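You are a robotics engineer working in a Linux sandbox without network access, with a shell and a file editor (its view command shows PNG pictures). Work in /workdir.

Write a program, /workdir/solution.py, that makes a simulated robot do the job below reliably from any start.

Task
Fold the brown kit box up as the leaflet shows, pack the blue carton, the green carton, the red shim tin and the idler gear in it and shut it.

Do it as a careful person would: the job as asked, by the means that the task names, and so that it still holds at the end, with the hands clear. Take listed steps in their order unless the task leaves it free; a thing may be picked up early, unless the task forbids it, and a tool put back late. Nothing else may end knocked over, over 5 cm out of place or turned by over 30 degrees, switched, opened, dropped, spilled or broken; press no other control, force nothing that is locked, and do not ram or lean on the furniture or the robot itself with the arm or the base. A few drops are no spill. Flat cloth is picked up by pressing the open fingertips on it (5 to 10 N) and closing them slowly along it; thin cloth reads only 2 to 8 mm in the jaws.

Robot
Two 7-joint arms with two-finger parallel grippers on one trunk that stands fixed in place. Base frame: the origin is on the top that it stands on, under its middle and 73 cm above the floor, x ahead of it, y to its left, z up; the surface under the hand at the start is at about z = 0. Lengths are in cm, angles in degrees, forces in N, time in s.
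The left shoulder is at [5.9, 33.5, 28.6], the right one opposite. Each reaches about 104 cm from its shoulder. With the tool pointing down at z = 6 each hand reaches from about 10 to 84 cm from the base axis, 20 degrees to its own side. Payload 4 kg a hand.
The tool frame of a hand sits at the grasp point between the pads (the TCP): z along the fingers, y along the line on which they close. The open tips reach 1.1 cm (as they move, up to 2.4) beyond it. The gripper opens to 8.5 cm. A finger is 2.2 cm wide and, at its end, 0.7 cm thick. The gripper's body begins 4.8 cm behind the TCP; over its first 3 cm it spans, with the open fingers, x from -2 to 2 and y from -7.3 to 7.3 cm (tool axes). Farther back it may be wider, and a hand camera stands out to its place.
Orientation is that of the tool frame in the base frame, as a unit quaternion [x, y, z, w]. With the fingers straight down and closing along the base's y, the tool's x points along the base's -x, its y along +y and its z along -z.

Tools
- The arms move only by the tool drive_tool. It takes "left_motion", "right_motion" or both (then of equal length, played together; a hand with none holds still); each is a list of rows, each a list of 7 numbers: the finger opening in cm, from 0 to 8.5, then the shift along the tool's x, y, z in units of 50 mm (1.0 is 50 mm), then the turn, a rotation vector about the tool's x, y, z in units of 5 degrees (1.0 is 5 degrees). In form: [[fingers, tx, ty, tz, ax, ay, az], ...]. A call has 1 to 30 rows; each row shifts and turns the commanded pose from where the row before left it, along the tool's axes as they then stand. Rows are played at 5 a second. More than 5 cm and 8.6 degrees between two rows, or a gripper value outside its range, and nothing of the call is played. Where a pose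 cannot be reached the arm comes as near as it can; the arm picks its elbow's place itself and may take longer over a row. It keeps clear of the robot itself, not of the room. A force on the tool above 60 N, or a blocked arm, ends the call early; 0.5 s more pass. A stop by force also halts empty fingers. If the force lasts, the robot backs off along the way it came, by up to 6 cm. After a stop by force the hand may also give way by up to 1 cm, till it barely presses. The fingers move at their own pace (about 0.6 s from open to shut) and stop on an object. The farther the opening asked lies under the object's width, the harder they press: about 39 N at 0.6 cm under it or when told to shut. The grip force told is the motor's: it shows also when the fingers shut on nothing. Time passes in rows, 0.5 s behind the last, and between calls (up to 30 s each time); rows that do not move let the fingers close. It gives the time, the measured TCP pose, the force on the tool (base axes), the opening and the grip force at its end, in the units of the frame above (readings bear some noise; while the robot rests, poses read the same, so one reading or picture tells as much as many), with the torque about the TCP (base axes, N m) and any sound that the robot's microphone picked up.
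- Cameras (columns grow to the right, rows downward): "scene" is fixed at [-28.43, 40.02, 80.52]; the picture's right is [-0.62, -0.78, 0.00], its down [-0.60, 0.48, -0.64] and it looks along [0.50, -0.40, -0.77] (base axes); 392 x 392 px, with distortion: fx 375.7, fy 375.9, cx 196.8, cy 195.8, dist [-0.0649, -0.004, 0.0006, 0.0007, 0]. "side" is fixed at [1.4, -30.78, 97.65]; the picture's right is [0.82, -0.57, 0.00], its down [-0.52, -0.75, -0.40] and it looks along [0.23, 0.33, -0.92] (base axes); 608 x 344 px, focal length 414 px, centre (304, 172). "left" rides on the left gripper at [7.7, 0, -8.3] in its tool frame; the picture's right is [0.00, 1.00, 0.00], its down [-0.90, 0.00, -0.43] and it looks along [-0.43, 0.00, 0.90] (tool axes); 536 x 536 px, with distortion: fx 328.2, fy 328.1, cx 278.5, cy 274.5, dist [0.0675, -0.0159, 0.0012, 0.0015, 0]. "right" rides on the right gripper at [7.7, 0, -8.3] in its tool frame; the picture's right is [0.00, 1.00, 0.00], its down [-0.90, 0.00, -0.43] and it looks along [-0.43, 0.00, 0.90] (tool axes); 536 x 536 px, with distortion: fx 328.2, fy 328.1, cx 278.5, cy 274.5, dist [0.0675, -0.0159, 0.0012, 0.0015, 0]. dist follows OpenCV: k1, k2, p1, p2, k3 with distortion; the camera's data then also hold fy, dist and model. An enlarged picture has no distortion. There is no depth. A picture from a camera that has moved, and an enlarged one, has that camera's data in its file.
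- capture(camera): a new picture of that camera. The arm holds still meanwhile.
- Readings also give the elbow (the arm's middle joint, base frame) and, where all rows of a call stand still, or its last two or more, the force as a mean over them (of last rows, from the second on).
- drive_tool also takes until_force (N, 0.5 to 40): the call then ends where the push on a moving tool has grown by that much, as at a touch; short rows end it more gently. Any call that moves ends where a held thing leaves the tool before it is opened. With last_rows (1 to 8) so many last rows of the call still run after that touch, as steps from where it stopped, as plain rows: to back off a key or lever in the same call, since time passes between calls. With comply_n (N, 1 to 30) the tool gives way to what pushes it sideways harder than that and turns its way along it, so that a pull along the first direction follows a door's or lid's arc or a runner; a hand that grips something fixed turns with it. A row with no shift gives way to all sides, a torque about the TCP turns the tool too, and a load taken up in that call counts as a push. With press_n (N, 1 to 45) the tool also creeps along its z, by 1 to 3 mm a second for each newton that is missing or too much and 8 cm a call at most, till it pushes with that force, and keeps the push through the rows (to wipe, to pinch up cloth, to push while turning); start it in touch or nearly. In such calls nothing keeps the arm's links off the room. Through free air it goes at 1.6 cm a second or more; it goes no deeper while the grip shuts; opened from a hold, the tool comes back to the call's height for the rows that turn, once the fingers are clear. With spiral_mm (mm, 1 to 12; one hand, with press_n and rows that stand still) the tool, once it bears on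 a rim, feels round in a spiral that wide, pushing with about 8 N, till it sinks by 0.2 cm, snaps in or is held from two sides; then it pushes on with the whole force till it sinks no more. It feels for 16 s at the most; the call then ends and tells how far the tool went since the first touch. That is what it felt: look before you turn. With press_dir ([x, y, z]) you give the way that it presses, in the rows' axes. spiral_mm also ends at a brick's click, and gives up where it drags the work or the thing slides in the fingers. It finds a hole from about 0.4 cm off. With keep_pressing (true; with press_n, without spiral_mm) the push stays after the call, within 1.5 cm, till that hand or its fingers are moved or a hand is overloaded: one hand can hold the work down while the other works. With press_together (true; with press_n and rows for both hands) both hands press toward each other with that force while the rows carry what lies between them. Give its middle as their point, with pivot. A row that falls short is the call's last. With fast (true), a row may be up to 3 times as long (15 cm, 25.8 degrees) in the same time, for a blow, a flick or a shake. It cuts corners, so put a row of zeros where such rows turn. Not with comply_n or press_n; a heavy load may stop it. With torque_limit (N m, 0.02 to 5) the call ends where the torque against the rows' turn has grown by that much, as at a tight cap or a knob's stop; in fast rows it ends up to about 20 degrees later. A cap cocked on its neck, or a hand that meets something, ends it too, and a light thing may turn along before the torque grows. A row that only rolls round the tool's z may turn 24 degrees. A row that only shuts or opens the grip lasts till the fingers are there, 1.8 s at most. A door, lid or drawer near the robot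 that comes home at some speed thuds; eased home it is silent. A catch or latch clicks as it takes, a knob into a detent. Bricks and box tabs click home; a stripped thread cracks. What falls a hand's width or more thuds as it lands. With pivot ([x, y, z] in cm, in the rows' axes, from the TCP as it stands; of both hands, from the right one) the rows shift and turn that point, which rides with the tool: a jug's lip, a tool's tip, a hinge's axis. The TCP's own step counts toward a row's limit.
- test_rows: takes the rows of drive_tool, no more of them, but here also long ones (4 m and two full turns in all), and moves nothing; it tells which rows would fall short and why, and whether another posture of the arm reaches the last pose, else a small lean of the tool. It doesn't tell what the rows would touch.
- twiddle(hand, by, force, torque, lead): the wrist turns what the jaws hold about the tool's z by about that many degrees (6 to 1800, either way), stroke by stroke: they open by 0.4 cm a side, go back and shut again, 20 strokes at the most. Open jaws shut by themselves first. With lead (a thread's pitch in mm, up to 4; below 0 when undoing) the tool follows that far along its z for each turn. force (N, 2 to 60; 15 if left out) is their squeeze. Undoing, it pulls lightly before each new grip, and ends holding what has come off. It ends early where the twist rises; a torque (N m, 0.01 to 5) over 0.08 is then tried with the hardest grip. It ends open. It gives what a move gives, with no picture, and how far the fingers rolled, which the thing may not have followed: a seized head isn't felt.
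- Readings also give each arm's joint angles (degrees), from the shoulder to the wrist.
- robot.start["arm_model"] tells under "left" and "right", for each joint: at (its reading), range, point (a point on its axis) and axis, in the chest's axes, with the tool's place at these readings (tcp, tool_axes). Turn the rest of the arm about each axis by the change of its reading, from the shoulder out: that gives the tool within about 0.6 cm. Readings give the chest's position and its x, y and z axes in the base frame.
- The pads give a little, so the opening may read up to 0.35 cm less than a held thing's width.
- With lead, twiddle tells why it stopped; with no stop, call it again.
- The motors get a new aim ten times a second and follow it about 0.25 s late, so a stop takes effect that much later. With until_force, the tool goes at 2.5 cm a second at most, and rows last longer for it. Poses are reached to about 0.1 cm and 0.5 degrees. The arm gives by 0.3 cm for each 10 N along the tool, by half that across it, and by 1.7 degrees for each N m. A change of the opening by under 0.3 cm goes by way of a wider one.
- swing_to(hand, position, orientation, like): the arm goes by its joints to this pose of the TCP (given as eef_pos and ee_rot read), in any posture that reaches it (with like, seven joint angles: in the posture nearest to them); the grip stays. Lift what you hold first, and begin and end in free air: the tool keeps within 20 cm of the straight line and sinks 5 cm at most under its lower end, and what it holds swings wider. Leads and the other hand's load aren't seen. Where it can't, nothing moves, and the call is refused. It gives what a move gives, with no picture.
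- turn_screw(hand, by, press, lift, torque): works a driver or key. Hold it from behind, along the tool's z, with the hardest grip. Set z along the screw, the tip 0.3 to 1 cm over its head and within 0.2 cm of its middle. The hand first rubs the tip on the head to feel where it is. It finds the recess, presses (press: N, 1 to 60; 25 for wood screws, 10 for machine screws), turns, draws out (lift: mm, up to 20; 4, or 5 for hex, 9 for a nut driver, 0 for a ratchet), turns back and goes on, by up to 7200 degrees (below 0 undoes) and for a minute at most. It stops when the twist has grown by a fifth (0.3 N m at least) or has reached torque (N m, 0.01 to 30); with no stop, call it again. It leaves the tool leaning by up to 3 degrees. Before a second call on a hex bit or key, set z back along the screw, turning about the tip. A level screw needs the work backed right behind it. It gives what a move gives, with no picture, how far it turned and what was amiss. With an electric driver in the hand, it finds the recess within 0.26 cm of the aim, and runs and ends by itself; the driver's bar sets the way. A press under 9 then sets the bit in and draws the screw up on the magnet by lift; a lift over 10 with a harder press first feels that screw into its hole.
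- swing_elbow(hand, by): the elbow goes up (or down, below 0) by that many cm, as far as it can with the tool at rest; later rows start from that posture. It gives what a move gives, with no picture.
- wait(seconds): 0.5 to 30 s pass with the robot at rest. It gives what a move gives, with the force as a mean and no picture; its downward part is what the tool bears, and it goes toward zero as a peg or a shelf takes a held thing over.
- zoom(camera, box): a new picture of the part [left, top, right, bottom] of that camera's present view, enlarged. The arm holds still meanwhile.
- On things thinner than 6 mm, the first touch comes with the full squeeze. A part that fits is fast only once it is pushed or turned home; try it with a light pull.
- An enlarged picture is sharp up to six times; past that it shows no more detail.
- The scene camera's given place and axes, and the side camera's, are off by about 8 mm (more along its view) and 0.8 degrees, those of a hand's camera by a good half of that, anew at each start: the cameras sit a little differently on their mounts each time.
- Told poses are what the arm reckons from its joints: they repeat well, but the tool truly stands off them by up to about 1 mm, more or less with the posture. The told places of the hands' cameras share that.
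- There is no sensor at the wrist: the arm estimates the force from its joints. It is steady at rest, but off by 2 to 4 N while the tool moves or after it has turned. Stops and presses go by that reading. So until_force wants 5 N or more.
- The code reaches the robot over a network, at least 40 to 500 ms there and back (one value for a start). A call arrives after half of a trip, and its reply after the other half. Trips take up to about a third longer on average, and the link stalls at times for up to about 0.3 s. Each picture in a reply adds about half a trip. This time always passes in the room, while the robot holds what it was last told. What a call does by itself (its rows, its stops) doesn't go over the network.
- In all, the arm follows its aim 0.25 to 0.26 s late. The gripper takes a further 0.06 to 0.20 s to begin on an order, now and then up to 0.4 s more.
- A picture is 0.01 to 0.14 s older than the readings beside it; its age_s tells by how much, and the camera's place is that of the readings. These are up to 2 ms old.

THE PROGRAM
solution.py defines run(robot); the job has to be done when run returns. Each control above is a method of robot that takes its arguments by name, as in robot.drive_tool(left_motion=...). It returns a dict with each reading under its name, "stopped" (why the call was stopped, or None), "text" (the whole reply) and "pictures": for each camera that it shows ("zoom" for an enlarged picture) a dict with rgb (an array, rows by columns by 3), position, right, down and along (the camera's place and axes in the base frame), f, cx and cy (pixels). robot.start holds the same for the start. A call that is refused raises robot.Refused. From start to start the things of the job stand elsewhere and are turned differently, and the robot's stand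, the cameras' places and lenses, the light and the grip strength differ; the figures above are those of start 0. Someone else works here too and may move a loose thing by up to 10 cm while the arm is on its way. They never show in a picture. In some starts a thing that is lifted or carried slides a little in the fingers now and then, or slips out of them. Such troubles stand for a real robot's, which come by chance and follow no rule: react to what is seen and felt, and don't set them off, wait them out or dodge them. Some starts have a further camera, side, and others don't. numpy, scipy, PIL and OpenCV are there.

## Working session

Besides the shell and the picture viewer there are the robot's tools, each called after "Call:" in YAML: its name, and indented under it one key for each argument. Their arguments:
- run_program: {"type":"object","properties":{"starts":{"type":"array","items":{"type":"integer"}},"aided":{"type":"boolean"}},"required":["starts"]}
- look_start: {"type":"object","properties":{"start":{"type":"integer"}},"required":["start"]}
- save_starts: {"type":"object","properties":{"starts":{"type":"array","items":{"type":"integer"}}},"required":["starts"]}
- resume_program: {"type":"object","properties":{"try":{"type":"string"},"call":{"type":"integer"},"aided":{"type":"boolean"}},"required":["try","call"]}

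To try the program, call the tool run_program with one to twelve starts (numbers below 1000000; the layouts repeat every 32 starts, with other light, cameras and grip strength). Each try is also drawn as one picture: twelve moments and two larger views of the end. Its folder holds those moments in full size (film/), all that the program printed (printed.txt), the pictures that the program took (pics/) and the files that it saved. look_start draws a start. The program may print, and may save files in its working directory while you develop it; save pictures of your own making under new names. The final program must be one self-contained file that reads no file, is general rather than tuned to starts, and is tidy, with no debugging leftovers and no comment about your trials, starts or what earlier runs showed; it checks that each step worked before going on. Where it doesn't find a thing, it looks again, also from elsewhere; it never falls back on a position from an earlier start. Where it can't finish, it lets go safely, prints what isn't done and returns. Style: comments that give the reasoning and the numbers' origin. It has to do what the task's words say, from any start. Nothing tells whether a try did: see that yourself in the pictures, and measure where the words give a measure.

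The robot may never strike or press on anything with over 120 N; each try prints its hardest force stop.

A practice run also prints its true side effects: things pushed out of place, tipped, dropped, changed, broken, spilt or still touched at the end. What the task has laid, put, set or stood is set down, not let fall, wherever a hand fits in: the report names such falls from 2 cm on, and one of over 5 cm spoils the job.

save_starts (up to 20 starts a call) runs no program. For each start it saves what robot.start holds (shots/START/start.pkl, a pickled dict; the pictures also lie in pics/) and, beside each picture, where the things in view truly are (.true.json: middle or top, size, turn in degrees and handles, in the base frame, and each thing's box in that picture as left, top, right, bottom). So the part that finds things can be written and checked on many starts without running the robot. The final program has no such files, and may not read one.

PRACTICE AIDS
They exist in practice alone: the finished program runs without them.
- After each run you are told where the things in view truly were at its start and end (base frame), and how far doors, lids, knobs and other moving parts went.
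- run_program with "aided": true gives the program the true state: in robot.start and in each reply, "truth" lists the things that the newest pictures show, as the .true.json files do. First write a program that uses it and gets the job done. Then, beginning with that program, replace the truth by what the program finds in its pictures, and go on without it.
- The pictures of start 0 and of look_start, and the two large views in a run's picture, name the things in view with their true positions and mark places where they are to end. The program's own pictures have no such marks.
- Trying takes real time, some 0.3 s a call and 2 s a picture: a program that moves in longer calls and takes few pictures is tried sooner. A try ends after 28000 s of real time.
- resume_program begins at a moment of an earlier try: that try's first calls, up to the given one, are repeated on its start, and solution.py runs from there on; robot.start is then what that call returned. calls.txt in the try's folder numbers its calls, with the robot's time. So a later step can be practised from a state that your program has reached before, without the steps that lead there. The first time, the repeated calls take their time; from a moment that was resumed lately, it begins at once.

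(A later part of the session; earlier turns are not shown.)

```bash
cd /workdir && cat src/4_job.py
```

```text
# ---------------------------------------------------------------- folding

def hold_down(box, x, y, R, force):
    """Waypoints that press the shut fingers on the box's bottom (the arm gives 0.03 cm per N)."""
    corner = abs(R[2, 0]) * HALF_WIDTH + abs(R[2, 1]) * PAD
    touch = CARD + corner
    return [box.way((x, y, 8), R), box.way((x, y, touch + 0.6), R),
            box.way((x, y, touch - 0.15 - 0.032 * force), R, step=0.4)]


def pushing(panel, x, z, step=0.7):
    """Upright, shut fingers whose narrow side faces the panel frame's -X, its low corner at (x, z)."""
    return panel.way((x + HALF_WIDTH, 0, z), down(), step=step)


def stand_up(arms, s, panel, width, holding):
    """Stand a flat panel upright.  Its frame lies on its crease, with X toward its cut edge.

    Nothing fits under the card.  So the fingertip stands on the table and aims about 1 cm
    into the edge, which presses with some 10 N, and friction takes the edge up.  Let go, the
    panel keeps a slope, and the second pass gets the tip well behind it.
    """
    def path(points, step):
        return [pushing(panel, *point, step) for point in points]

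    outside = width + 0.7
    arms.move({s: path([(outside, 8), (outside, 0.7)], 4.5) + path([(outside, -0.1), (width - 1.2, -0.1)], 0.5),
               -s: holding}, wait=0.2)
    first = [polar(width - 1.1, a) for a in (5, 12, 20, 30, 40, 50, 62, 75)]
    second = [((width - 0.3) * cos(a) + CARD / 2, max(width * sin(a) - 1.2, 0.1)) for a in range(10, 91, 10)]
    arms.move({s: path(first, 1) + path([polar(width + 0.4, 50), (outside, 2), (outside, 0.1)], 2) + path(second, 1)})


def drag(arms, box, goal):
    """Slide the flat blank with the fingertips of both hands.

    A pressed panel rubs on the table at its corners.  The blank turns with the fingers only
    if they are about as far apart as these, so they press on small, outlying panels.
    """
    spots = [(x, s * y) for s in SIDES for x, y in
             ((14, 0), (14, 6), (9.2, 11.3), (3, 11.6), (-3, 11.6), (-9, 11.3), (-18.7, 10.4),
              (-25.6, 5), (-25.6, 0), (-15, 4), (4, 6), (-4, 6))]
    # The arms give and the card creeps under the pads, so the hands go a tenth farther.
    tracks = [np.array([box.toward(goal, share).world((*spot, 0)) for share in np.linspace(0, 1.1, 7)])
              for spot in spots]
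    tracks = [t for t in tracks if 9.5 < t[:, 0].min() and t[:, 0].max() < 33.5]
    pairs = [{LEFT: a, RIGHT: b} for a in tracks for b in tracks if a[:, 1].min() > 2 and b[:, 1].max() < -2]
    if not pairs:
        raise Trouble("the blank cannot be reached with both hands")
    pair = max(pairs, key=lambda p: np.linalg.norm(p[LEFT][0] - p[RIGHT][0]))
    for lean in (0, 8, 16, 24, 30):
        R = down(x=lean)
        if all(arms.chain[s].span(TABLE.way(p, R)) > 26.5 for s in SIDES for p in pair[s]):
            break
    arms.move({s: hold_down(TABLE, *pair[s][0, :2], R, 8) for s in SIDES})
    # A leaning finger that is pushed tip first would dig in, so the press is regulated.
    slides = {s: [arms.aim[s]._replace(p=arms.aim[s].p + p - track[0], step=1.5) for p in track]
              for s, track in pair.items()}
    arms.move(slides, wait=0.2, press_n=12, press_dir=(-R[2]).tolist())
    arms.move({s: [arms.above(s, 6)] for s in SIDES})
    arms.sync()
    return goal


def raise_side(arms, box, s):
    """Stand up one side wall.

    It must rest above 80 degrees, or its front ear stands too high for the front wall to
    roll over.  That takes a bend of about 150, against the ears, which splay meanwhile.
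    """
    x = 2   # ahead of the middle, where the wrists have room
    side = box.place(x, s * WALL_Y, s * 90)

    def behind(angle, step=0.7):
        return pushing(side, *(polar(3.3, angle) + polar(CARD / 2, angle - 90) + (0, CARD / 2)), step)

    stand_up(arms, s, side, WALL, hold_down(box, x, -s * 4, down(-s * 60, y=-s * 15), 25))
    arms.move({s: [behind(a) for a in np.linspace(100, 168, 7)]}, wait=3)
    arms.move({s: [behind(a, 2) for a in (135, 105, 75)] + [pushing(side, 2, 8, 4.5)],
               -s: [arms.aim[-s]] * 3 + [arms.above(-s, 8)]})


def fold_ear(arms, box, s, end):
    """Fold in the ear at the front (end +1) or the back (-1) of a side.

    Ears must rest square, or they stand on the wall that is to rise: that takes 160 degrees.
    """
    def behind(angle, z=1.5):
        return box.way((end * (EAR_X + 3.8 * cos(angle) + 2 * PAD * sin(angle)),
                        s * (WALL_Y + CARD / 2 - 3.8 * sin(angle) + HALF_WIDTH * cos(angle)), z), down(s * 90))

    arms.move({s: [behind(-65, 8), behind(-65)],
               -s: hold_down(box, 2 * end, -s * 4, down(-s * 60, y=-s * 15), 25)})
    arms.move({s: [behind(a) for a in np.linspace(-35, 157, 9)]}, wait=1.6)
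    away = [behind(100), behind(70, 2.5)]
    if end > 0:
        # That has pushed the still loose side outward, so nudge it square again.
        side = box.place(4, s * WALL_Y, s * 90)
        away += [behind(0, 3.3), behind(-40, 3.3), pushing(side, 2, 3.3, 4.5),
                 pushing(side, -0.5, 3.3), pushing(side, -0.5, 3.3), pushing(side, 1, 3.3)]
    arms.move({s: away})
    arms.move({hand: [arms.above(hand, 7)] for hand in SIDES})


def on_inner_wall(wall, hook):
    """(X, z) of a spot on the inner wall's back, for the front wall's angle and the hook's own."""
    top = (WALL_X, CARD / 2) + polar(TOP_X - WALL_X, wall)
    top += polar(INNER_X - TOP_X, wall + min(hook - 12, 90))
    return top + polar(3.2, wall + hook) + polar(CARD / 2, wall + hook - 90)


def roll_front(arms, box):
    """Raise the front wall, roll its inner wall over the ears and set the tabs in their slots."""
    def tip(point, edge, step=0.7):
        return box.way((point[0], 0, point[1]), down(), step=step, at=(edge * HALF_WIDTH, 0))

    stand_up(arms, LEFT, box.place(TOP_X, 0), END_X - TOP_X,
             hold_down(box, -5, 0, down(-90, x=-14, y=-14), 38))
    # The top creases give first and make a hook, which, pushed from behind, takes the
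    # wall up and passes over the ears.
    arms.move({LEFT: [tip(on_inner_wall(a, 91 - a / 8), -1) for a in (10, 30, 50, 70, 85, 90)]})
    # Rolling the hook down also draws the ears and the sides square.
    arms.move({LEFT: [tip(on_inner_wall(90, a), 1) for a in (88, 104, 120, 135)]
               + [tip((3.8, 1.5), 1, 0.4), tip((3.9, 0.8), 1, 0.4)]})
    # The tabs now scrape over the bottom.  They jam unless the push is low, slow and rising;
    # it takes about 22 N, so an aim 2 cm beyond the wall.  A rub downward clicks them home.
    arms.move({LEFT: [tip(point, 1, 0.08) for point in ((4.4, 0.8), (6.8, 1.5), (8.3, 1.7), (8.5, 1.7))]
               + [tip(point, 1, 0.2) for point in ((8, 1), (7, 0.8))]})
    arms.move({LEFT: [tip((4.5, 1.1), 1), tip((4.5, 8), 1, 4.5)], RIGHT: [arms.aim[RIGHT], arms.above(RIGHT, 8)]})


def press_front(arms, box):
    """The left hand keeps the front wall just closed, the right one presses its tabs home."""
    def over(y, z, step=4.5):
        return box.way((DOUBLE_X - 0.25, y, z), down(-90, y=-22), step=step)

    arms.grip(LEFT, arms.gap(LEFT) + 0.05)
    # The wall's top is 4.65 high; aiming the tip's corner 1 cm lower presses with some 30 N.
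    arms.move({RIGHT: [over(-12, 9), over(-5.5, 7), over(-5.5, 6), over(-5.5, 3.9, 0.3)]}, wait=0.6)
    arms.move({RIGHT: [over(-5.5, 7), over(-12, 10)]})
    arms.grip(LEFT, arms.gap(LEFT) + 2)
    arms.move({LEFT: [arms.above(LEFT, 8)]})


def catch_front(arms, box):
    """Close a rolled front wall that has sprung open, between the fingers of one hand.

    The outer finger sets the wall upright.  The hand leans outward at first, so that the
    inner finger passes over the inner wall's end.
    """
    y, face = 3, WALL_X + CARD / 2

    def outside(x, z, gap=8, step=1):
        return box.way((x, y, z), down(90, x=40), gap, step, at=(0, gap / 2))

    def astride(point, lean):
        gap = (face - 0.1 - point[0]) / cos(lean) + 3.5 * max(sin(-lean), 0)
        return box.way((point[0], y, point[1]), down(90, x=lean), gap, 0.5, at=(0, -gap / 2))

    arms.move({LEFT: [outside(14, 10, step=4.5), outside(13, 5, step=4.5), outside(11.3, 2, step=2)],
               RIGHT: hold_down(box, -5.2, -2, down(-90, x=-14, y=-10), 25)})
    arms.move({LEFT: [outside(9, 2.5), outside(8, 3.2)] + [outside(face - 0.2, 3.4, gap) for gap in (8, 5, 5)]})
    rolling = [astride(on_inner_wall(90, hook), lean) for hook, lean in ((70, 35), (90, 19), (110, 0), (135, -3))]
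    arms.move({LEFT: rolling + [astride(point, -6) for point in ((3.9, 1.4), (4, 0.75), (4.4, 0.7))]})
    # Both walls stick to their pads.  Rocking outward thus lifts the tabs over the bottom
    # as the hand squeezes, and rocking back pushes them down into their slots.
    for leans in ([-6], [-4, -2, 0, 2], [0, -4, -8, -8, -4, 0]):
        arms.move({LEFT: [box.way((DOUBLE_X - 0.2 + 1.7 * sin(a), y, 0.8), down(90, x=a)) for a in leans]}, wait=1.6)
    arms.move({RIGHT: [arms.above(RIGHT, 9)]})
    press_front(arms, box)


def pinch_front(arms, box, s, y=0.0, z=1.3, lean=0.0, play=0.0):
    """Take the box by its three-ply front wall, which may stand up to `play` farther out."""
    def astride(height, room):
        return box.way((DOUBLE_X + room / 2, y, height), down(s * 90, y=lean), 3.4 + room)

    arms.move({s: [astride(9, play), astride(z, play), astride(z, play / 2), astride(z, 0)]})
    if not 2 * CARD < arms.grip(s) < 4 * CARD:
        raise Trouble("the front wall is not rolled over the ears")


def lock_front(arms, box):
    """Squeeze a front wall that stands but has not clicked, which brings the tabs over their slots."""
    pinch_front(arms, box, LEFT, y=3)
    press_front(arms, box)


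def carry(arms, box, goal):
    """Slide the box by its front wall, the fingertips above what may be packed."""
    pinch_front(arms, box, LEFT, z=2.9)
    arms.move({LEFT: [goal.way((DOUBLE_X, 0, 2.9), down(90), step=1)]})
    arms.grip(LEFT, 3)
    arms.move({LEFT: [arms.above(LEFT, 7)]})
    return goal


def lid_points(back, lid, flap):
    """(X, z) of the flap's crease and of its cut end, for the three creases' angles."""
    crease = (-WALL_X, CARD / 2) + polar(WALL, 180 - back) + polar(LID, 180 - back - lid)
    return crease, crease + polar(FLAP, 180 - back - lid - flap)


# The upright lid stands a little behind its crease, so that the back wall stays off the ears.
LID_X = -7.3
FLAP_Z = CARD / 2 + WALL + LID


def on_lid(box, s, z, gap, step=4.5):
    """Astride the upright lid from above, leaning aside to leave room for the other hand."""
    return box.way((LID_X, s * 4, z), down(s * 90, y=s * 22), gap, step)


def pinch_lid(arms, box, s):
    arms.move({s: [on_lid(box, s, FLAP_Z - 2, 2.5, 1.5)]})
    if not CARD / 2 < arms.grip(s) < 2 * CARD:
        raise Trouble("the lid is not in the fingers")


def raise_lid(arms, box, angles):
    """Stand back wall and lid upright at LID_PLACE; the right hand ends holding the lid.

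    The left hand tips the box nose down, so that the right one can fork the flap's end in
    mid air; the box is then set down again while that end goes on up.  The end sticks to
    the pad where it meets it, and the least push along the lid would buckle the crease
    between lid and back wall.  So the finger meets it low and then draws it upward.
    """
    nose = vec(WALL_X + CARD / 2, 0, 0)
    chord = lid_points(angles["back"], angles["lid"], angles["flap"])[1] - (-WALL_X, CARD / 2)
    slope, length = wrap(180 - bearing(chord)), np.linalg.norm(chord)
    # (tilt, lift, step ahead): 3 cm ahead let the flat lid rise past the trunk; then rising
    # and drawing back keeps the leaning hand off what stands in front.
    tipping = [(0, 0, 3), (10, 1.3, 3), (20, 3.3, 2), (30, 4, 0)] if slope < 25 else [(0, 0, 0)]

    def tipped(point, tilt, lift, ahead):
        return nose + turn("y", tilt) @ (vec(*point) - nose) + (ahead, 0, lift)

    def carrier(tip):
        return LID_PLACE.way(tipped((DOUBLE_X, 0, 1.3), *tip), turn("y", tip[0]) @ down(90), step=2.5)

    def fork(tip, angle, offset, gap=8):
        x, z = (-WALL_X, CARD / 2) + polar(length, 180 - angle)
        return LID_PLACE.way(tipped((x, -4.5, z), *tip) + offset, down(-90, y=-15), gap, at=(0, gap / 2))

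    pinch_front(arms, box, LEFT)
    top = vec(*tipping[-1])
    arms.move({LEFT: [carrier(tip) for tip in tipping], RIGHT: [fork(top, slope, (6, -12, 4))]})
    arms.move({RIGHT: [fork(top, slope, offset) for offset in ((-1.5, 0, 3), (-1.5, 0, -3), (-0.35, 0, -3))]})
    shares = np.linspace(0, 1, 26)
    arms.move({LEFT: [carrier((1 - u) * top) for u in shares],
               RIGHT: [fork((1 - u) * top, slope + u * (90 - slope), (0, 0, min(3 * u - 2, -1.3))) for u in shares]
               + [fork((0, 0, 0), 90, (-0.3, 0, -1.3), 2.5)]})
    pinch_lid(arms, LID_PLACE, RIGHT)
    arms.grip(LEFT, 3)
    arms.move({LEFT: [arms.above(LEFT, 8)]})


def fold_wing(arms, box, s):
    """Fold one wing of the lid, which the other hand holds upright.

    Wings only enter the box if they rest past square, so each is creased flat on the lid.
    A pinched lid swivels easily; hence the wing is twisted and squeezed, never just pushed.
    """
    crease = vec(LID_X, s * WING_Y, 12.5)

    def pinching(angle, gap, r=2.2):
        Q = turn("z", -s * angle)
        return box.way(crease + Q @ (0, s * r, 0), Q @ down(s * 90, y=s * 14), gap)

    def astride(angle, gap, r=2.2, step=1):
        """One finger on the wing's back, the other behind the lid, the crease between them."""
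        out, ahead = polar(r, angle) + polar(CARD / 2, angle - 90)
        R = turn("z", s * min(45, 90 - angle / 2)) @ down(s * 90, y=s * 6)
        return box.way(crease + (ahead, s * out, 0), R, gap, step, at=(-HALF_WIDTH, s * gap / 2))

    def beside(ahead, out, gap):
        return box.way(crease + (ahead, s * out, 0), down(s * 90, y=s * 6), gap)

    arms.move({s: [beside(8, 7, 4), pinching(0, 4, 6.5), pinching(0, 4)]})
    if arms.grip(s) > CARD / 2:
        arms.move({s: [pinching(a, 0) for a in range(8, 113, 8)]})
        arms.move({s: [pinching(104, 1.2), pinching(80, 1.2, 2.4), pinching(56, 1.2, 2.4),
                       pinching(50, 1.2, 6.5), pinching(0, 2, 6.5)]})
    else:
        arms.move({s: [pinching(0, 2, 6.5)]})
    for _ in range(3):
        arms.move({s: [astride(25, 3.8, 5.5, 2), astride(45, 3.8, step=2), astride(70, 3.8), astride(90, 3.8),
                       astride(110, 3.1), astride(130, 2.4), astride(150, 1.6, 2.4)]})
        arms.move({s: [astride(168, 0.6, 2.6), astride(178, 0, 2.6)]}, wait=2)
        two_ply = 1.6 * CARD < arms.gap(s) < 3.4 * CARD
        arms.move({s: [beside(1.5, -0.4, 4.5), beside(1.8, 0.3, 5.5), beside(1.8, 5, 5.5)]})
        if two_ply:
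            return
    raise Trouble("a wing would not fold")


def hand_over(arms, box):
    """Pass the upright lid from the right hand to the left."""
    arms.move({LEFT: [box.way((LID_X, 13, 19), down(90, y=14), 4), on_lid(box, LEFT, 19, 4, 3)]})
    pinch_lid(arms, box, LEFT)
    arms.grip(RIGHT, 3)
    arms.move({RIGHT: [on_lid(box, RIGHT, 19, 3), box.way((LID_X, -15, 19), down(-90, y=-14), 3)]})


def fold_flap(arms, box):
    """With the lid in the left hand: take the box to SHUT_PLACE, crease the flap, lay the lid back."""
    def pinching(angle, gap=0, r=1.3, back=90):
        x, z = lid_points(back, 0, 0)[0] + ((LID_X + WALL_X) * (back == 90), 0)
        Q = turn("y", angle + back - 90)
        return SHUT_PLACE.way(vec(x, 3, z) + Q @ (0, 0, r), Q @ down(90, y=0.6 * (back - 40)), gap)

    arms.move({RIGHT: [box.way((DOUBLE_X, -11, 12), down(-90, y=-15), 5)]})
    pinch_front(arms, box, RIGHT, y=-4, lean=-15, play=2.6)  # the springy back wall has pushed the box ahead
    arms.move({LEFT: [on_lid(SHUT_PLACE, LEFT, FLAP_Z - 2, 0, 1)],
               RIGHT: [SHUT_PLACE.way((DOUBLE_X, -4, 1.3), down(-90, y=-15), step=1)]})
    arms.grip(LEFT, 1.5)
    arms.move({LEFT: [pinching(0, 1.5)._replace(step=1)]})
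    if arms.grip(LEFT) < CARD / 2:
        raise Trouble("the flap is not in the fingers")
    # 96 degrees leave the flap at 45, and the back wall by now rests at 40.
    arms.move({LEFT: [pinching(a) for a in range(8, 97, 8)]}, wait=2)
    arms.move({LEFT: [pinching(70)] + [pinching(45, back=b) for b in (90, 80, 70, 60, 50, 42)]})
    arms.move({s: [arms.aim[s]._replace(gap=3)] for s in SIDES}, wait=0.2)
    arms.move({LEFT: [pinching(45, 3, 8, 42)], RIGHT: [arms.above(RIGHT, 8)]})


def shut_lid(arms, box, angles):
    """Swing the lid over, tuck its flap behind the front wall and press it down.

    The left hand's rear finger pushes the lid, 2.2 cm from the flap's crease, while its
    front finger bends the flap.  The right hand keeps the box from sliding: first in front,
    then, against the push on the flap, from behind.
    """
    rear, front, bent = 2.2, 1.7, 118

    def fork(point, gap=8, lean=0, step=2):
        return box.way((point[0], 0, point[1]), down(90, x=lean), gap, step, at=(0, -gap / 2))

    def on_top(slope):
        return (-WALL_X, WALL + CARD / 2) + polar(LID - rear, slope) + polar(CARD / 2, slope + 90)

    def tucking(slope, flap):
        span = (rear, -CARD / 2) + polar(front, -flap) + polar(CARD / 2, 90 - flap)
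        return fork(on_top(slope), np.linalg.norm(span), -slope - bearing(span), 0.7)

    def stop(x, y, z, lean_x, lean_y, step=4.5):
        return box.way((x, y, z), down(-90, x=lean_x, y=lean_y), step=step)

    slope, lid = lid_slope(angles), np.clip(angles["lid"], 0, 50)
    if slope > 90:
        swing = [lid_points(back, lid, 0)[0] - (CARD / 2, rear) for back in np.linspace(angles["back"], 90 - lid, 6)]
    else:
        swing = [lid_points(angles["back"], angles["lid"], 0)[0] - polar(rear, slope)]
    start = swing[0] + polar(2, min(slope, 90) + 90)
    swing += [on_top(a) for a in np.linspace(80 - 0.7 * lid, 42, 5) if a < slope]
    arms.move({LEFT: [fork((max(start[0], -8), 22), step=4.5), fork(start + (0, 9), step=4.5), fork(start, step=4.5)],
               RIGHT: [stop(9.5, -10, 10, 8, -30)]})
    if slope > 42:
        arms.move({RIGHT: [stop(9, -4, 3, 8, -30), stop(7.9, -4, 3, 8, -30, 0.6)]})
        arms.move({LEFT: [fork(p) for p in swing]})
    arms.move({RIGHT: [stop(8.3, -11, 6, 8, -30), stop(5, -14, 5, 0, -15), stop(-12.5, -13, 3, 10, -8),
                       stop(-12.5, -2, 2.5, -2, -10), stop(-7.9, -2, 2.5, -4, -14, 0.8)]})
    # The fingers follow their orders up to 0.6 s late, so each stage waits for them.
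    slope = np.clip(slope, 13, 27)
    arms.move({LEFT: [fork(on_top(slope + 6)), fork(on_top(slope), 8, 20 - slope), tucking(slope, 45)]}, wait=0.4)
    arms.move({LEFT: [tucking(min(slope, 30 - flap / 15), flap) for flap in np.linspace(45, bent, 6)]}, wait=0.8)
    if not arms.move({LEFT: [tucking(a, bent) for a in np.linspace(min(slope, 22), 12, 4)]}, until_force=14):
        raise Trouble("the flap met the front wall")
    # The front finger rises before it opens, so that it passes over the front wall.
    arms.move({LEFT: [fork(on_top(11.5), arms.aim[LEFT].gap, 22)]})
    arms.move({LEFT: [fork(on_top(11), 3.2, 5), fork(on_top(11), 5)]}, wait=0.4)
    arms.move({LEFT: [fork(on_top(a), 5, step=0.5) for a in (7, 3, 0, -1)]}, wait=0.4, until_force=16)
    arms.move({s: [arms.above(s, 8)] for s in SIDES})
```

```bash
cd /workdir && cat src/1_base.py src/2_model.py && cat dev/dbg.py
```

```text
"""Fold the brown kit box from its flat blank, pack four parts in it and shut it.

The leaflet's order is kept: sides up, front ears in, front wall up and its inner wall
rolled into the slots, back ears in, back wall and lid up, wings and flap in; then the parts
go in and the lid is tucked shut.  Mostly one hand holds the box while the other folds.

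Creased card springs back to a little over half of the angle it was bent to, so each panel
that has to stand by itself is bent far past a right angle.  Only the lid's flap is left
springy: its push against the front wall is what keeps the lid shut.

Between steps both hand cameras look at the box, and a hinged model of it is fitted to its
outline.  That gives the place for the next step and shows whether the last one worked.

Units are cm, degrees, N and s.  The box frame has its origin under the middle of the
bottom, X toward the front wall, Y to the left.  A side s is +1 (left) or -1 (right).
"""
import itertools
import re
from collections import namedtuple
from contextlib import suppress
from functools import lru_cache

import cv2
import numpy as np
from scipy import ndimage
from scipy.optimize import least_squares
from scipy.spatial.transform import Rotation

LEFT, RIGHT = 1, -1
SIDES = (LEFT, RIGHT)
HAND = {LEFT: "left", RIGHT: "right"}


class Trouble(Exception):
    """A step did not go as planned; it may be tried again."""


class OutOfReach(Trouble):
    """An arm cannot get where it should."""


class NoGrasp(Trouble):
    """No hand can take a part the way that was asked."""


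class BadHold(Trouble):
    """The fingers could not take a part where they tried."""


class GiveUp(Exception):
    """The job cannot be finished."""


# ---------------------------------------------------------------- geometry

def vec(*values):
    return np.array(values, float)


def sin(degrees):
    return np.sin(np.radians(degrees))


def cos(degrees):
    return np.cos(np.radians(degrees))


def polar(radius, degrees):
    return radius * vec(cos(degrees), sin(degrees))


def bearing(v):
    return np.degrees(np.arctan2(v[1], v[0]))


def wrap(degrees):
    return (degrees + 180) % 360 - 180


def turn(axis, degrees):
    """Rotation matrix about the axis 'x', 'y' or 'z'."""
    i, j = {"x": (1, 2), "y": (2, 0), "z": (0, 1)}[axis]
    R = np.eye(3)
    R[i, i] = R[j, j] = cos(degrees)
    R[i, j], R[j, i] = -sin(degrees), sin(degrees)
    return R


def down(yaw=0, x=0, y=0):
    """Fingers down, the camera toward `yaw`, the wrist leaning toward +X and +Y by x and y."""
    return turn("x", -y) @ turn("y", x) @ turn("z", yaw) @ np.diag([1.0, -1.0, -1.0])


# The fingertips, from the gripper's data and from touching the table with them.
OPEN = 8.5
PAD = 0.65          # a pad's thickness, so half that of the shut fingers
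HALF_WIDTH = 1.1    # half a finger's width


def tip_reach(gap):
    """How far the tips stand beyond the TCP: they swing forward as they close."""
    return np.interp(gap, [1, 3, 4, 5, 6, 7, 8, 8.5], [2.39, 2.33, 2.22, 2.07, 1.87, 1.61, 1.29, 1.1])


def hand_room(way, points):
    """The least distance of the points from the open fingers, their links, and the body with its camera."""
    low = np.array([(-1.1, -5.3, -1.5), (-2, -7.3, -8), (-5.4, -4, -30)])
    high = np.array([(1.1, 5.3, 2.1), (2, 7.3, -1.5), (10, 4, -6.3)])
    local = ((points - way.p) @ way.R)[:, None]
    return np.linalg.norm(local - np.clip(local, low, high), axis=2).min()


# A waypoint: TCP, tool axes, finger opening, and the longest row on the way there.
Way = namedtuple("Way", "p R gap step", defaults=(4.5,))


class Frame(namedtuple("Frame", "x y heading")):
    """A place and a heading on the table."""

    def world(self, points):
        return np.asarray(points, float) @ turn("z", self.heading).T + (self.x, self.y, 0)

    def place(self, x, y, heading=0):
        """The frame that lies at this place and heading in this one."""
        return Frame(*self.world((x, y, 0))[:2], self.heading + heading)

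    def relative(self, other):
        """Another frame as seen from this one."""
        x, y, _ = vec(other.x - self.x, other.y - self.y, 0) @ turn("z", self.heading)
        return Frame(x, y, wrap(other.heading - self.heading))

    def distance(self, other):
        return np.hypot(other.x - self.x, other.y - self.y)

    def toward(self, other, share):
        """The frame that lies this share of the way to another."""
        return Frame(*(self + share * vec(other.x - self.x, other.y - self.y, wrap(other.heading - self.heading))))

    def way(self, point, R, gap=0.0, step=4.5, at=(0, 0)):
        """The waypoint that brings the fingertips' spot `at` (tool x, y) to `point`."""
        R = turn("z", self.heading) @ R
        return Way(self.world(point) - R @ vec(*at, tip_reach(gap)), R, gap, step)


TABLE = Frame(0, 0, 0)


# ---------------------------------------------------------------- arms

class Chain:
    """One arm's kinematics, from the model that the robot gives of itself."""

    def __init__(self, start, hand):
        model, chest = start["arm_model"][hand], vec(*start["chest position"])
        self.at = vec(*model["at"])
        self.points = np.array(model["point"]) + chest
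        self.axes = np.array(model["axis"], float)
        self.axes /= np.linalg.norm(self.axes, axis=1, keepdims=True)
        self.tcp, self.tool = vec(*model["tcp"]) + chest, np.array(model["tool_axes"]).T
        self.shoulder = self.points[1]
        self.hand_length = np.linalg.norm(self.points[5] - self.tcp)
        # Points 0.5 cm off the arm's base, a column of radius 4.6 that ends just above the shoulder.
        self.base = np.array([(*(self.points[0, :2] + polar(5.1, a)), z)
                              for a in range(0, 360, 20) for z in np.arange(0, self.shoulder[2] + 4, 1.5)])

    def from_base(self, place):
        return place[:2] - self.points[0, :2]

    def wrist(self, way):
        return way.p - self.hand_length * way.R[:, 2]

    def span(self, way):
        """From shoulder to wrist; the elbow's range keeps it between 24.5 and 71."""
        return np.linalg.norm(self.wrist(way) - self.shoulder)

    def forward(self, joints):
        """TCP, tool axes, and each joint's point and axis at these joint angles."""
        R, shift, points, axes = np.eye(3), np.zeros(3), [], []
        turns = Rotation.from_rotvec(self.axes * np.radians(joints - self.at)[:, None]).as_matrix()
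        for point, axis, Q in zip(self.points, self.axes, turns):
            points.append(R @ point + shift)
            axes.append(R @ axis)
            shift, R = R @ (point - Q @ point) + shift, R @ Q
        return R @ self.tcp + shift, R @ self.tool, np.array(points), np.array(axes)

    def posture(self, way):
        """Joint angles for a waypoint with the elbow straight up (third joint at zero)."""
        joints = vec(-bearing(self.wrist(way) - self.shoulder), 25, 0, 100, 0, 55, 0)
        for _ in range(60):
            p, R, points, axes = self.forward(joints)
            error = np.r_[(way.p - p) / self.hand_length,
                          Rotation.from_matrix(way.R @ R.T).as_rotvec(), -np.radians(joints[2])]
            J = np.r_[np.cross(axes, p - points).T / self.hand_length, axes.T, np.eye(7)[2:3]]
            change = np.linalg.solve(J.T @ J + 1e-4 * np.eye(7), J.T @ error)
            largest = np.abs(change).max()
            if largest < 1e-3:
                break
            joints += np.degrees(change) * min(1, 0.4 / largest)
        return wrap(joints)


class Arms:
    """Drives the hands through absolute waypoints, keeping track of their commanded poses."""

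    def __init__(self, robot):
        self.robot, self.reading, self.clicks = robot, robot.start, 0
        self.chain = {s: Chain(robot.start, HAND[s]) for s in SIDES}
        self.aim = {s: Way(*self.pose(s), min(self.gap(s), OPEN)) for s in SIDES}

    def pose(self, s):
        return (vec(*self.reading[HAND[s] + "_eef_pos"]),
                Rotation.from_quat(self.reading[HAND[s] + "_ee_rot"]).as_matrix())

    def gap(self, s):
        return self.reading[HAND[s] + "_finger_gap"]

    def sync(self):
        """Take the measured poses for the commanded ones: true in free air and after a stop."""
        self.aim = {s: Way(*self.pose(s), self.aim[s].gap) for s in SIDES}

    def call(self, control, **arguments):
        try:
            reply = getattr(self.robot, control)(**arguments)
        except self.robot.Refused as refusal:
            raise Trouble(f"{control} was refused: {refusal}") from None
        if "left_eef_pos" in reply:
            self.reading = reply
        self.clicks += str(reply.get("heard", "")).count("click")
        return reply

    @staticmethod
    def rows(start, end, count):
        """`count` equal rows for a straight move between two waypoints."""
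        twist = Rotation.from_matrix(start.R.T @ end.R).as_rotvec() / count
        rows = []
        for i in range(count):
            R = start.R @ Rotation.from_rotvec(twist * i).as_matrix()
            gap = np.clip(start.gap + (end.gap - start.gap) * (i + 1) / count, 0, OPEN)
            rows.append(np.r_[gap, R.T @ (end.p - start.p) / count / 5, np.degrees(twist) / 5].tolist())
        return rows

    @staticmethod
    def row_count(start, end):
        angle = np.degrees(Rotation.from_matrix(start.R.T @ end.R).magnitude())
        return int(np.ceil(max(np.linalg.norm(end.p - start.p) / end.step, angle / 8.4, 1) - 1e-6))

    def move(self, paths, wait=0.0, **options):
        """Play {side: waypoints}, the hands reaching their n-th together; gives False if a touch ended it."""
        rows, stage, aim = {s: [] for s in paths}, [], dict(self.aim)
        for i in range(max(map(len, paths.values())) + round(wait * 5)):
            goal = {s: path[min(i, len(path) - 1)] for s, path in paths.items()}
            count = max(self.row_count(aim[s], goal[s]) for s in paths)
            for s in paths:
                rows[s] += self.rows(aim[s], goal[s], count)
            stage += [i] * count
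            aim.update(goal)
        for first in range(0, len(stage), 30):
            motions = {HAND[s] + "_motion": rows[s][first:first + 30] for s in paths}
            reply = self.call("drive_tool", **motions, **options)
            why = reply["stopped"] or ("out of reach" in reply["text"] and "a pose is out of reach")
            if not why:
                continue
            told = re.search(r"row (\d+)", reply["stopped"] or reply["text"])
            row = min(first + (int(told[1]) if told else 30), len(stage)) - 1
            for s in paths:
                self.aim[s] = self.aim[s]._replace(gap=rows[s][row][0])
            self.sync()
            if "left the tool" in why:
                # Card that yields between the fingers also ends a call this way, so go on:
                # the finger gap tells the caller whether something is really lost.
                rest = {s: path[min(stage[row], len(path) - 1):] for s, path in paths.items()}
                return self.move(rest, wait, **options)
            if "as was asked" in why:
                return False
            raise Trouble(why) if reply["stopped"] else OutOfReach(why)
        self.aim = aim
        return True

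    def grip(self, s, gap=0.0):
        """Open or shut one hand where it stands; gives the opening that it reaches."""
        self.move({s: [self.aim[s]._replace(gap=gap)]}, wait=0.2)
        return self.gap(s)

    def above(self, s, height):
        """The waypoint straight above a hand's commanded pose."""
        return self.aim[s]._replace(p=self.aim[s].p + (0, 0, height), step=4.5)

    def can_reach(self, s, path):
        rows = [self.rows(a, b, 1)[0] for a, b in zip([self.aim[s]] + path, path)]
        return "fall short" not in self.call("test_rows", **{HAND[s] + "_motion": rows})["text"]

    def swing(self, s, way):
        self.call("swing_to", hand=HAND[s], position=way.p.tolist(),
                  orientation=Rotation.from_matrix(way.R).as_quat().tolist(),
                  like=self.chain[s].posture(way).tolist())
        self.sync()

    def park(self, ways):
        """Move to rest in free air.  Elbows wander during rows, so set them upright again."""
        with suppress(OutOfReach):  # a wrist that is wound up to its stop is unwound by the swing
            self.move({s: [way] for s, way in ways.items()}, wait=0.2)
        for s, way in ways.items():
            drift = self.chain[s].posture(way) - self.reading[HAND[s] + "_joint angles"]
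            if np.abs(drift).max() > 20 or np.linalg.norm(self.aim[s].p - way.p) > 1:
                self.swing(s, way)


# ---------------------------------------------------------------- the box and the parts

# Creases and panel widths, measured on rectified pictures of the flat blank.
CARD = 0.3
WALL_X, WALL_Y, WALL = 6.9, 9.15, 4.3   # the bottom's half length and width, a wall's height
EAR_X = 6.6                             # the ears' creases
TOP_X, INNER_X, END_X = 11.25, 11.9, 16.2   # the front wall's two top creases and its cut end
LID, FLAP = 12.8, 3.4                   # lengths of the lid and of its flap
WING_Y = 8.7                            # the wings' creases
DOUBLE_X = 6.6                          # middle of the finished, three-ply front wall
TUCK_X, TUCK_Y = 5.7, 8.0               # flap and wings come down between here and the walls


def mirrored(*half):
    return [*half, *((x, -y) for x, y in reversed(half))]


# Each panel: its parent, its crease's distance from the middle, the bearing in which it
# lies beyond that crease, and its outline on the flat blank.
PANELS = {
    "bottom": (None, 0, 0, mirrored((WALL_X, WALL_Y), (-WALL_X, WALL_Y))),
    "front": ("bottom", WALL_X, 0, mirrored((TOP_X, 9.25), (WALL_X, 9.25))),
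    "top": ("front", TOP_X, 0, mirrored((INNER_X, 8.95), (TOP_X, 8.95))),
    "inner": ("top", INNER_X, 0, mirrored((END_X, 8.65), (INNER_X, 8.95))),
    "back": ("bottom", WALL_X, 180, mirrored((-WALL_X, 9.2), (-11.2, 9.2))),
    "lid": ("back", 11.2, 180, mirrored((-11.2, 8.75), (-24, 8.75))),
    "flap": ("lid", 24, 180, mirrored((-24, 8.4), (-26.2, 8.3), (-27.4, 7.4))),
}
for side in SIDES:
    PANELS.update({(name, side): (*hinge, [(x, side * y) for x, y in outline]) for name, *hinge, outline in (
        ("side", "bottom", WALL_Y, side * 90, [(6.65, WALL_Y), (6.65, 13.45), (-6.65, 13.45), (-6.65, WALL_Y)]),
        ("front ear", ("side", side), EAR_X, 0,
         [(6.6, 9.5), (12.2, 9.5), (12.2, 12.3), (10.2, 13.3), (6.6, 13.3)]),
        ("back ear", ("side", side), EAR_X, 180,
         [(-6.6, 9.5), (-11.7, 9.5), (-11.7, 12.3), (-9.7, 13.3), (-6.6, 13.3)]),
        ("wing", "lid", WING_Y, side * 90,
         [(-11.9, WING_Y), (-13.4, 11), (-15.8, 12.15), (-22.1, 12.15), (-23.4, WING_Y)]),
    )})

FRONT = ["front", "top", "inner"]
EARS = {(ear, side) for ear in ("front ear", "back ear") for side in SIDES}
LID_PARTS = ["back", "lid", "flap", ("wing", LEFT), ("wing", RIGHT)]

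# The shapes in which the card comes to rest when a crease has been worked on.
SHAPES = {
    "front": [dict(zip(FRONT + [("side", LEFT), ("side", RIGHT)], angles))
              for angles in ((0, 30, 40), (51, 56, 48), (90, 80, 99, 90, 90))],
    "back": [dict(zip(LID_PARTS, angles)) for angles in ((38, 5), (38, 5, 45, 96, 96))],
    "lid": [dict(zip(LID_PARTS, angles))
            for angles in ((40, 47, 50, 96, 96), (87, 80, 90, 95, 95), (87, 94, 85, 95, 95))],
}
for side in SIDES:
    SHAPES["side", side] = [{("side", side): 87, ("front ear", side): -35, ("back ear", side): -35}]
SHAPES.update({ear: [{ear: 88}] for ear in EARS})


def slabs(box, angles):
    """Each panel's corners on the table, as [outer face, inner face], for the creases' angles."""
    placed, corners = {None: (turn("z", box.heading), vec(box.x, box.y, CARD / 2))}, {}
    for name, (parent, distance, toward, outline) in PANELS.items():
        R, shift = placed[parent]
        fold = turn("z", toward) @ turn("y", -angles.get(name, 0)) @ turn("z", -toward)
        crease = vec(*polar(distance, toward), 0)
        R, shift = placed[name] = R @ fold, shift + R @ (crease - fold @ crease)
        corners[name] = np.array([[(x, y, z) for x, y in outline] for z in (-CARD / 2, CARD / 2)]) @ R.T + shift
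    return corners


def is_inside(box, place):
    x, y, _ = box.relative(place)
    return abs(x) < WALL_X and abs(y) < WALL_Y


def lid_slope(angles):
    """By how much the lid stands open."""
    return 180 - angles["back"] - angles["lid"]


GEAR = "idler gear"
# Size (length, width, height) and whether the part is round.
PARTS = {
    "blue carton": ((5.0, 5.0, 2.0), False),
    "green carton": ((5.2, 4.4, 1.8), False),
    "red shim tin": ((4.8, 4.8, 1.8), True),
    GEAR: ((4.2, 4.2, 1.7), True),
}

# The attitudes in which a part may rest: the tilt of its top toward X, and its turn about its own axis.
RIGHT_WAY_UP = [(0, 0)]
LEVEL = RIGHT_WAY_UP + [(180, 0)]
ANYHOW = LEVEL + list(itertools.product((30, 60, 90, 135), (0, 90, 180, 270)))


@lru_cache(maxsize=None)
def part_shape(name, tilt=0, spin=0):
    """The corners of a part and those of its label, in its own frame.

    A carton's white label is its top, but for a band of 42 per cent along one long side.
    The lying gear cannot be told from its shadow, which widens its foot by a fifth.
    """
    (length, width, height), is_round = PARTS[name]
    outline = np.array([polar(length / 2, a) for a in range(0, 360, 24)] if is_round
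                       else list(itertools.product((-length / 2, length / 2), (-width / 2, width / 2))))
    foot = outline * (1.2 if name == GEAR and not tilt else 1)
    label = [] if is_round else itertools.product((-length / 2, length / 2), (-width / 2, 0.08 * width))
    points = np.array([(*p, -height / 2) for p in foot] + [(*p, height / 2) for p in (*outline, *label)])
    points = points @ (turn("y", tilt) @ turn("z", spin)).T
    return np.split(points - (0, 0, points[:, 2].min()), [2 * len(outline)])


# Where the box is worked on.  The trunk's bracket ends at x = 7; the table may end at
# x = 35, or the leaflet rise from x = 43; and a wrist cannot come within 25 cm of its shoulder.
FLAT_PLACE = Frame(22.5, 0, 0)      # a hand still fits beyond the flat front end
LID_PLACE = Frame(31.5, 0, 0)       # the hands reach the back ears and the upright lid
PACK_PLACE = Frame(30.5, 0, 0)      # the open lid hangs over none of the parts
SHUT_PLACE = Frame(30.5, -1.5, 20)  # turned, so that hands pass both the leaflet and the trunk




# ======== debug layer
import pickle, time, traceback
def print(*a):
    with open('log.txt','a') as fh: fh.write(' '.join(str(x) for x in a)+'\n')
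def f(v,n=1): return str(np.round(np.array(v,float),n).tolist()).replace(', ',',').replace('.0,',',').replace('.0]',']')
TR={}; SEEN={}; G={'n':0,'t':0,'call':0,'w0':time.time()}
NAMES={'front wall':'front','wall top':'top','inner wall':'inner','back wall':'back','lid':'lid','lid flap':'flap'}
for k_,w_ in((1,'right'),(-1,'left')):
    NAMES.update({w_+' side':('side',k_),w_+' front ear':('front ear',k_),w_+' back ear':('back ear',k_),w_+' lid wing':('wing',k_)})
def short(k): return k if isinstance(k,str) else ''.join(w[0] for w in k[0].split())+'+-'[k[1]<0]
def absorb(r):
    for t in r.get('truth') or []: TR[t['name'].replace('brown kit box','').strip() or 'box']=t
def truth_state():
    b=TR['box']
    return (Frame(*b['centre'][:2],wrap(b['yaw']-90)),{v:TR.get(k,{}).get('now',0) for k,v in NAMES.items()},
            {n:Frame(*TR[n]['centre'][:2],TR[n]['yaw']) for n in PARTS if n in TR})
def keep(tag,P):
    G['n']+=1
    if FAKE: return
    Q={c:{k:(cv2.imencode('.png',v)[1] if k=='rgb' else v) for k,v in p.items()} for c,p in P.items()}
    T=None
    if TR: b,a,p=truth_state(); T=(tuple(b),a,{k:tuple(v) for k,v in p.items()},dict(TR))
    pickle.dump((Q,T),open(f"k{G['n']:03d}_{tag}.pkl",'wb'))
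def state(tag):
    o=''
    if TR:
        b,a,P=truth_state()
        for n,p in P.items():
            if n in SEEN and np.hypot(p.x-SEEN[n].x,p.y-SEEN[n].y)>2.2: tag+=f' [{n[0]}{f(b.local((p.x,p.y,0))[:2] if np.hypot(p.x-b.x,p.y-b.y)<9 else p[:2])}]'
            SEEN[n]=p
        o=f(b)+' '+' '.join(f'{short(k)}={v:.0f}' for k,v in a.items() if abs(v-SEEN.get(k,0))>1.5 and not SEEN.update({k:v}))
    print(f"#{G['call']} t{G['t']:.0f} {tag}",o)
FAKE=False; VERBOSE=set(); G['in']=[]
_call=Arms.call
def call(self,control,**kw):
    r=_call(self,control,**kw); absorb(r); G['call']+=1; G['t']=r.get('t',G['t'])
    if control=='capture': keep(G.get('tag','look'),r['pictures'])
    if r.get('stopped'): print('   STOP',G['call'],str(r['stopped']).replace('the force on the tool changed by as much as was asked','touch')[:90].split('; the commanded')[0])
    for l in r['text'].split('\n'):
        if 'out of reach' in l or 'heard' in l: print('   NOTE',G['call'],l[:170])
    if control=='drive_tool' and G['in'] and G['in'][-1] not in('measure','survey') and not FAKE:
        b=G['job'].box; o=f"#{G['call']} {G['in'][0]} "+' '.join(f"{HAND[s][0]}{f(b.local(self.pose(s)[0]+self.pose(s)[1][:,2]*2.39))}F{f(r[HAND[s]+'_ft_force'],0)}g{self.gap(s)}" for s in SIDES if HAND[s]+'_motion' in kw)
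        if TR:
            tb,ta,_=truth_state(); S=G.setdefault('seen',{})
            o+=' '+f([*b.local((tb.x,tb.y,0))[:2],wrap(tb.heading-b.heading)])+' '+' '.join(f'{short(k)}={v:.0f}' for k,v in ta.items() if abs(v-S.get(k,0))>1.5 and not S.update({k:v}))
        with open('v.txt','a') as fh: fh.write(o.replace('g0.0','')+'\n')
    if control=='drive_tool' and VERBOSE&set(G['in']):
        b=G['job'].box
        state('  . '+' '.join(f"{HAND[s][0]}{f(b.local(self.pose(s)[0]+self.pose(s)[1][:,2]*2.39))}F{f(r[HAND[s]+'_ft_force'],0)}g{self.gap(s)}" for s in SIDES if HAND[s]+'_motion' in kw))
    return r
Arms.call=call
def traced(fn):
    def g(*a,**k):
        G['in'].append(fn.__name__)
        try: return fn(*a,**k)
        finally:
            G['in'].pop(); G.setdefault('did',[]).append(fn.__name__)
            if fn.__name__ in('measure','survey','raise_lid','fold_wing'): state(','.join(x for x in G.pop('did') if x!='measure')+G.pop('pin','')+G.pop('fit',''))
    return g
for n_ in 'drag raise_side fold_ear roll_front catch_front lock_front carry raise_lid fold_wing fold_flap shut_lid'.split(): globals()[n_]=traced(globals()[n_])
Eyes.measure=traced(Eyes.measure); Eyes.survey=traced(Eyes.survey); Job.transfer=traced(Job.transfer)
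_fit=fit_box; _find=find_box
def fit_box(views,box,angles,creases,mounts=()):
    r=_fit(views,box,angles,creases,mounts); return told(*r,creases,mounts) if len(mounts) else r
def find_box(views,guesses,creases): return told(*_find(views,guesses,creases),creases,())
def told(b,a,q,creases,mounts):
    G['fit']=f' q{q:.2f}'
    if TR:
        tb,ta,_=truth_state(); e=vec(b.x-tb.x,b.y-tb.y,wrap(b.heading-tb.heading))
        if np.hypot(*e[:2])>.35 or abs(e[2])>1.5: G['fit']+=' ERR'+f(e)
    else: G['fit']+=f(b)+f([a[c] for c in creases],0)
    if q<.7: print('   LOWQ',G['fit'],f(b),f([a[c] for c in creases],0))
    if len(mounts): pickle.dump(dict(zip(SIDES,mounts)),open('mount.p','wb'))
    return b,a,q
_pin=Eyes.pinpoint
def pin(self,s,expected,ways,floor=0.):
    G['tag']='pin_'+(list(expected)[0].split()[0] if len(expected)==1 else 'all')
    try: _pin(self,s,expected,ways,floor)
    finally: G.pop('tag')
    for name in expected:
        p=self.parts.get(name)
        if not p: G['pin']=G.get('pin','')+f' {name[0]} MISS'; continue
        t=truth_state()[2].get(name,p) if TR else p
        G['pin']=G.get('pin','')+f' {name[0]} e{p.distance(t):.1f}'+(f(self.box.local((t.x,t.y,0))[:2]) if floor else '')
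Frame.local=lambda self,points:(np.asarray(points, float) - (self.x, self.y, 0)) @ turn("z", self.heading)
Eyes.pinpoint=pin
_init=Job.__init__
def init(self,robot): G['job']=self; _init(self,robot)
Job.__init__=init
_run=run
def run(robot):
    absorb(robot.start)
    try: (globals().get('experiment') or _run)(robot)
    except GiveUp as e: print("GIVEUP",e)
    except Exception: print(traceback.format_exc()[-900:].replace("  File","  file"))
    state('end'); print('wall',round(time.time()-G['w0']))

def rep(tag=''):
    a=G['job'].arms; b=G['job'].box; r=a.reading
    state(f'{tag} '+' '.join(f"{HAND[s][0]}{f(b.local(a.pose(s)[0]+a.pose(s)[1][:,2]*2.39),2)}F{f(r[HAND[s]+'_ft_force'],0)}g{a.gap(s)}" for s in SIDES))
def snap(p,size=20,cam='scene'):
    a=G['job'].arms; c=a.call('capture',camera=cam)['pictures'][cam]
    d=G['job'].box.world(p)-c['position']; z=d@c['along']; u=c['cx']+c['f']*(d@c['right'])/z; v=c['cy']+c['f']*(d@c['down'])/z; h=size/2*c['f']/z
    H,W=c['rgb'].shape[:2]
    try: a.call('zoom',camera=cam,box=[int(max(u-h,0)),int(max(v-h,0)),int(min(u+h,W)),int(min(v+h,H))])
    except Trouble as e: print(e)
def begin(robot):
    if 'arm_model' not in robot.start: robot.start['arm_model']=ARM_MODEL
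    j=Job(robot); j.eyes.box,a,j.eyes.parts=truth_state(); j.eyes.angles.update(a)
    for n in PARTS:
        if PARTS[n][1] and n in j.eyes.parts: j.eyes.parts[n]=j.eyes.parts[n]._replace(heading=0)
    for s in SIDES:
        if j.arms.reading[HAND[s]+'_finger_force']>10: j.arms.aim[s]=j.arms.aim[s]._replace(gap=0)
    return j,j.arms,j.box
ARM_MODEL={'left': {'at': [27.89, 25.01, 56.83, 81.3, -20.82, 84.7, -151.73], 'range': [[-175.0, 175.0], [-126.0, 126.0], [-175.0, 175.0], [2.0, 145.0], [-175.0, 175.0], [-117.0, 117.0], [-175.0, 175.0]], 'point': [[6.0, 33.0, -12.83], [6.25, 33.48, 0.0], [14.41, 29.88, 19.07], [22.54, 25.18, 37.91], [41.07, 34.49, 35.77], [50.37, 39.47, 34.8], [50.39, 39.46, 18.06]], 'axis': [[0.0, 0.0, -1.0], [0.4678, 0.8838, 0.0], [0.3737, -0.1978, 0.9062], [-0.4145, 0.8384, 0.3539], [0.8768, 0.4721, -0.0916], [-0.4741, 0.8805, 0.0], [0.0008, 0.0004, -1.0]], 'slides': [False, False, False, False, False, False, False], 'tcp': [50.4, 39.47, 3.85], 'tool_axes': [[-1.0, -0.0005, -0.0008], [-0.0005, 1.0, 0.0004], [0.0008, 0.0004, -1.0]]}, 'right': {'at': [38.06, 18.11, -6.31, 89.7, 2.06, 72.3, 135.31], 'range': [[-175.0, 175.0], [-126.0, 126.0], [-175.0, 175.0], [2.0, 145.0], [-175.0, 175.0], [-117.0, 117.0], [-175.0, 175.0]], 'point': [[6.0, -33.0, -12.83], [6.33, -33.42, 0.0], [11.87, -29.89, 20.0], [16.58, -25.41, 40.02], [30.25, -10.99, 33.71], [37.42, -3.88, 30.49], [37.41, -3.86, 13.74]], 'axis': [[0.0, 0.0, 1.0], [-0.6165, 0.7874, 0.0], [-0.2447, -0.1916, -0.9505], [-0.6949, 0.7183, 0.0341], [-0.6774, -0.6699, 0.3039], [-0.7032, 0.711, -0.0002], [-0.0002, 0.0, 1.0]], 'slides': [False, False, False, False, False, False, False], 'tcp': [37.41, -3.86, -0.46], 'tool_axes': [[-1.0, 0.0002, -0.0002], [0.0002, 1.0, 0.0], [0.0002, 0.0, -1.0]]}}

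def once():
    _a=Job.achieve
    Job.achieve=lambda s,w,a,d,c=(),tries=1:_a(s,w,a,d,c,tries if tries>4 else (1 if 'lock' in w else 2))

def split(n=1):
    _m=Arms.move
    def move(self,paths,wait=0.,**o):
        N=max(map(len,paths.values()))
        for i in range(0,N,n): _m(self,{s:p[i:i+n] or p[-1:] for s,p in paths.items()},wait*(i+n>=N),**o)
    Arms.move=move
```

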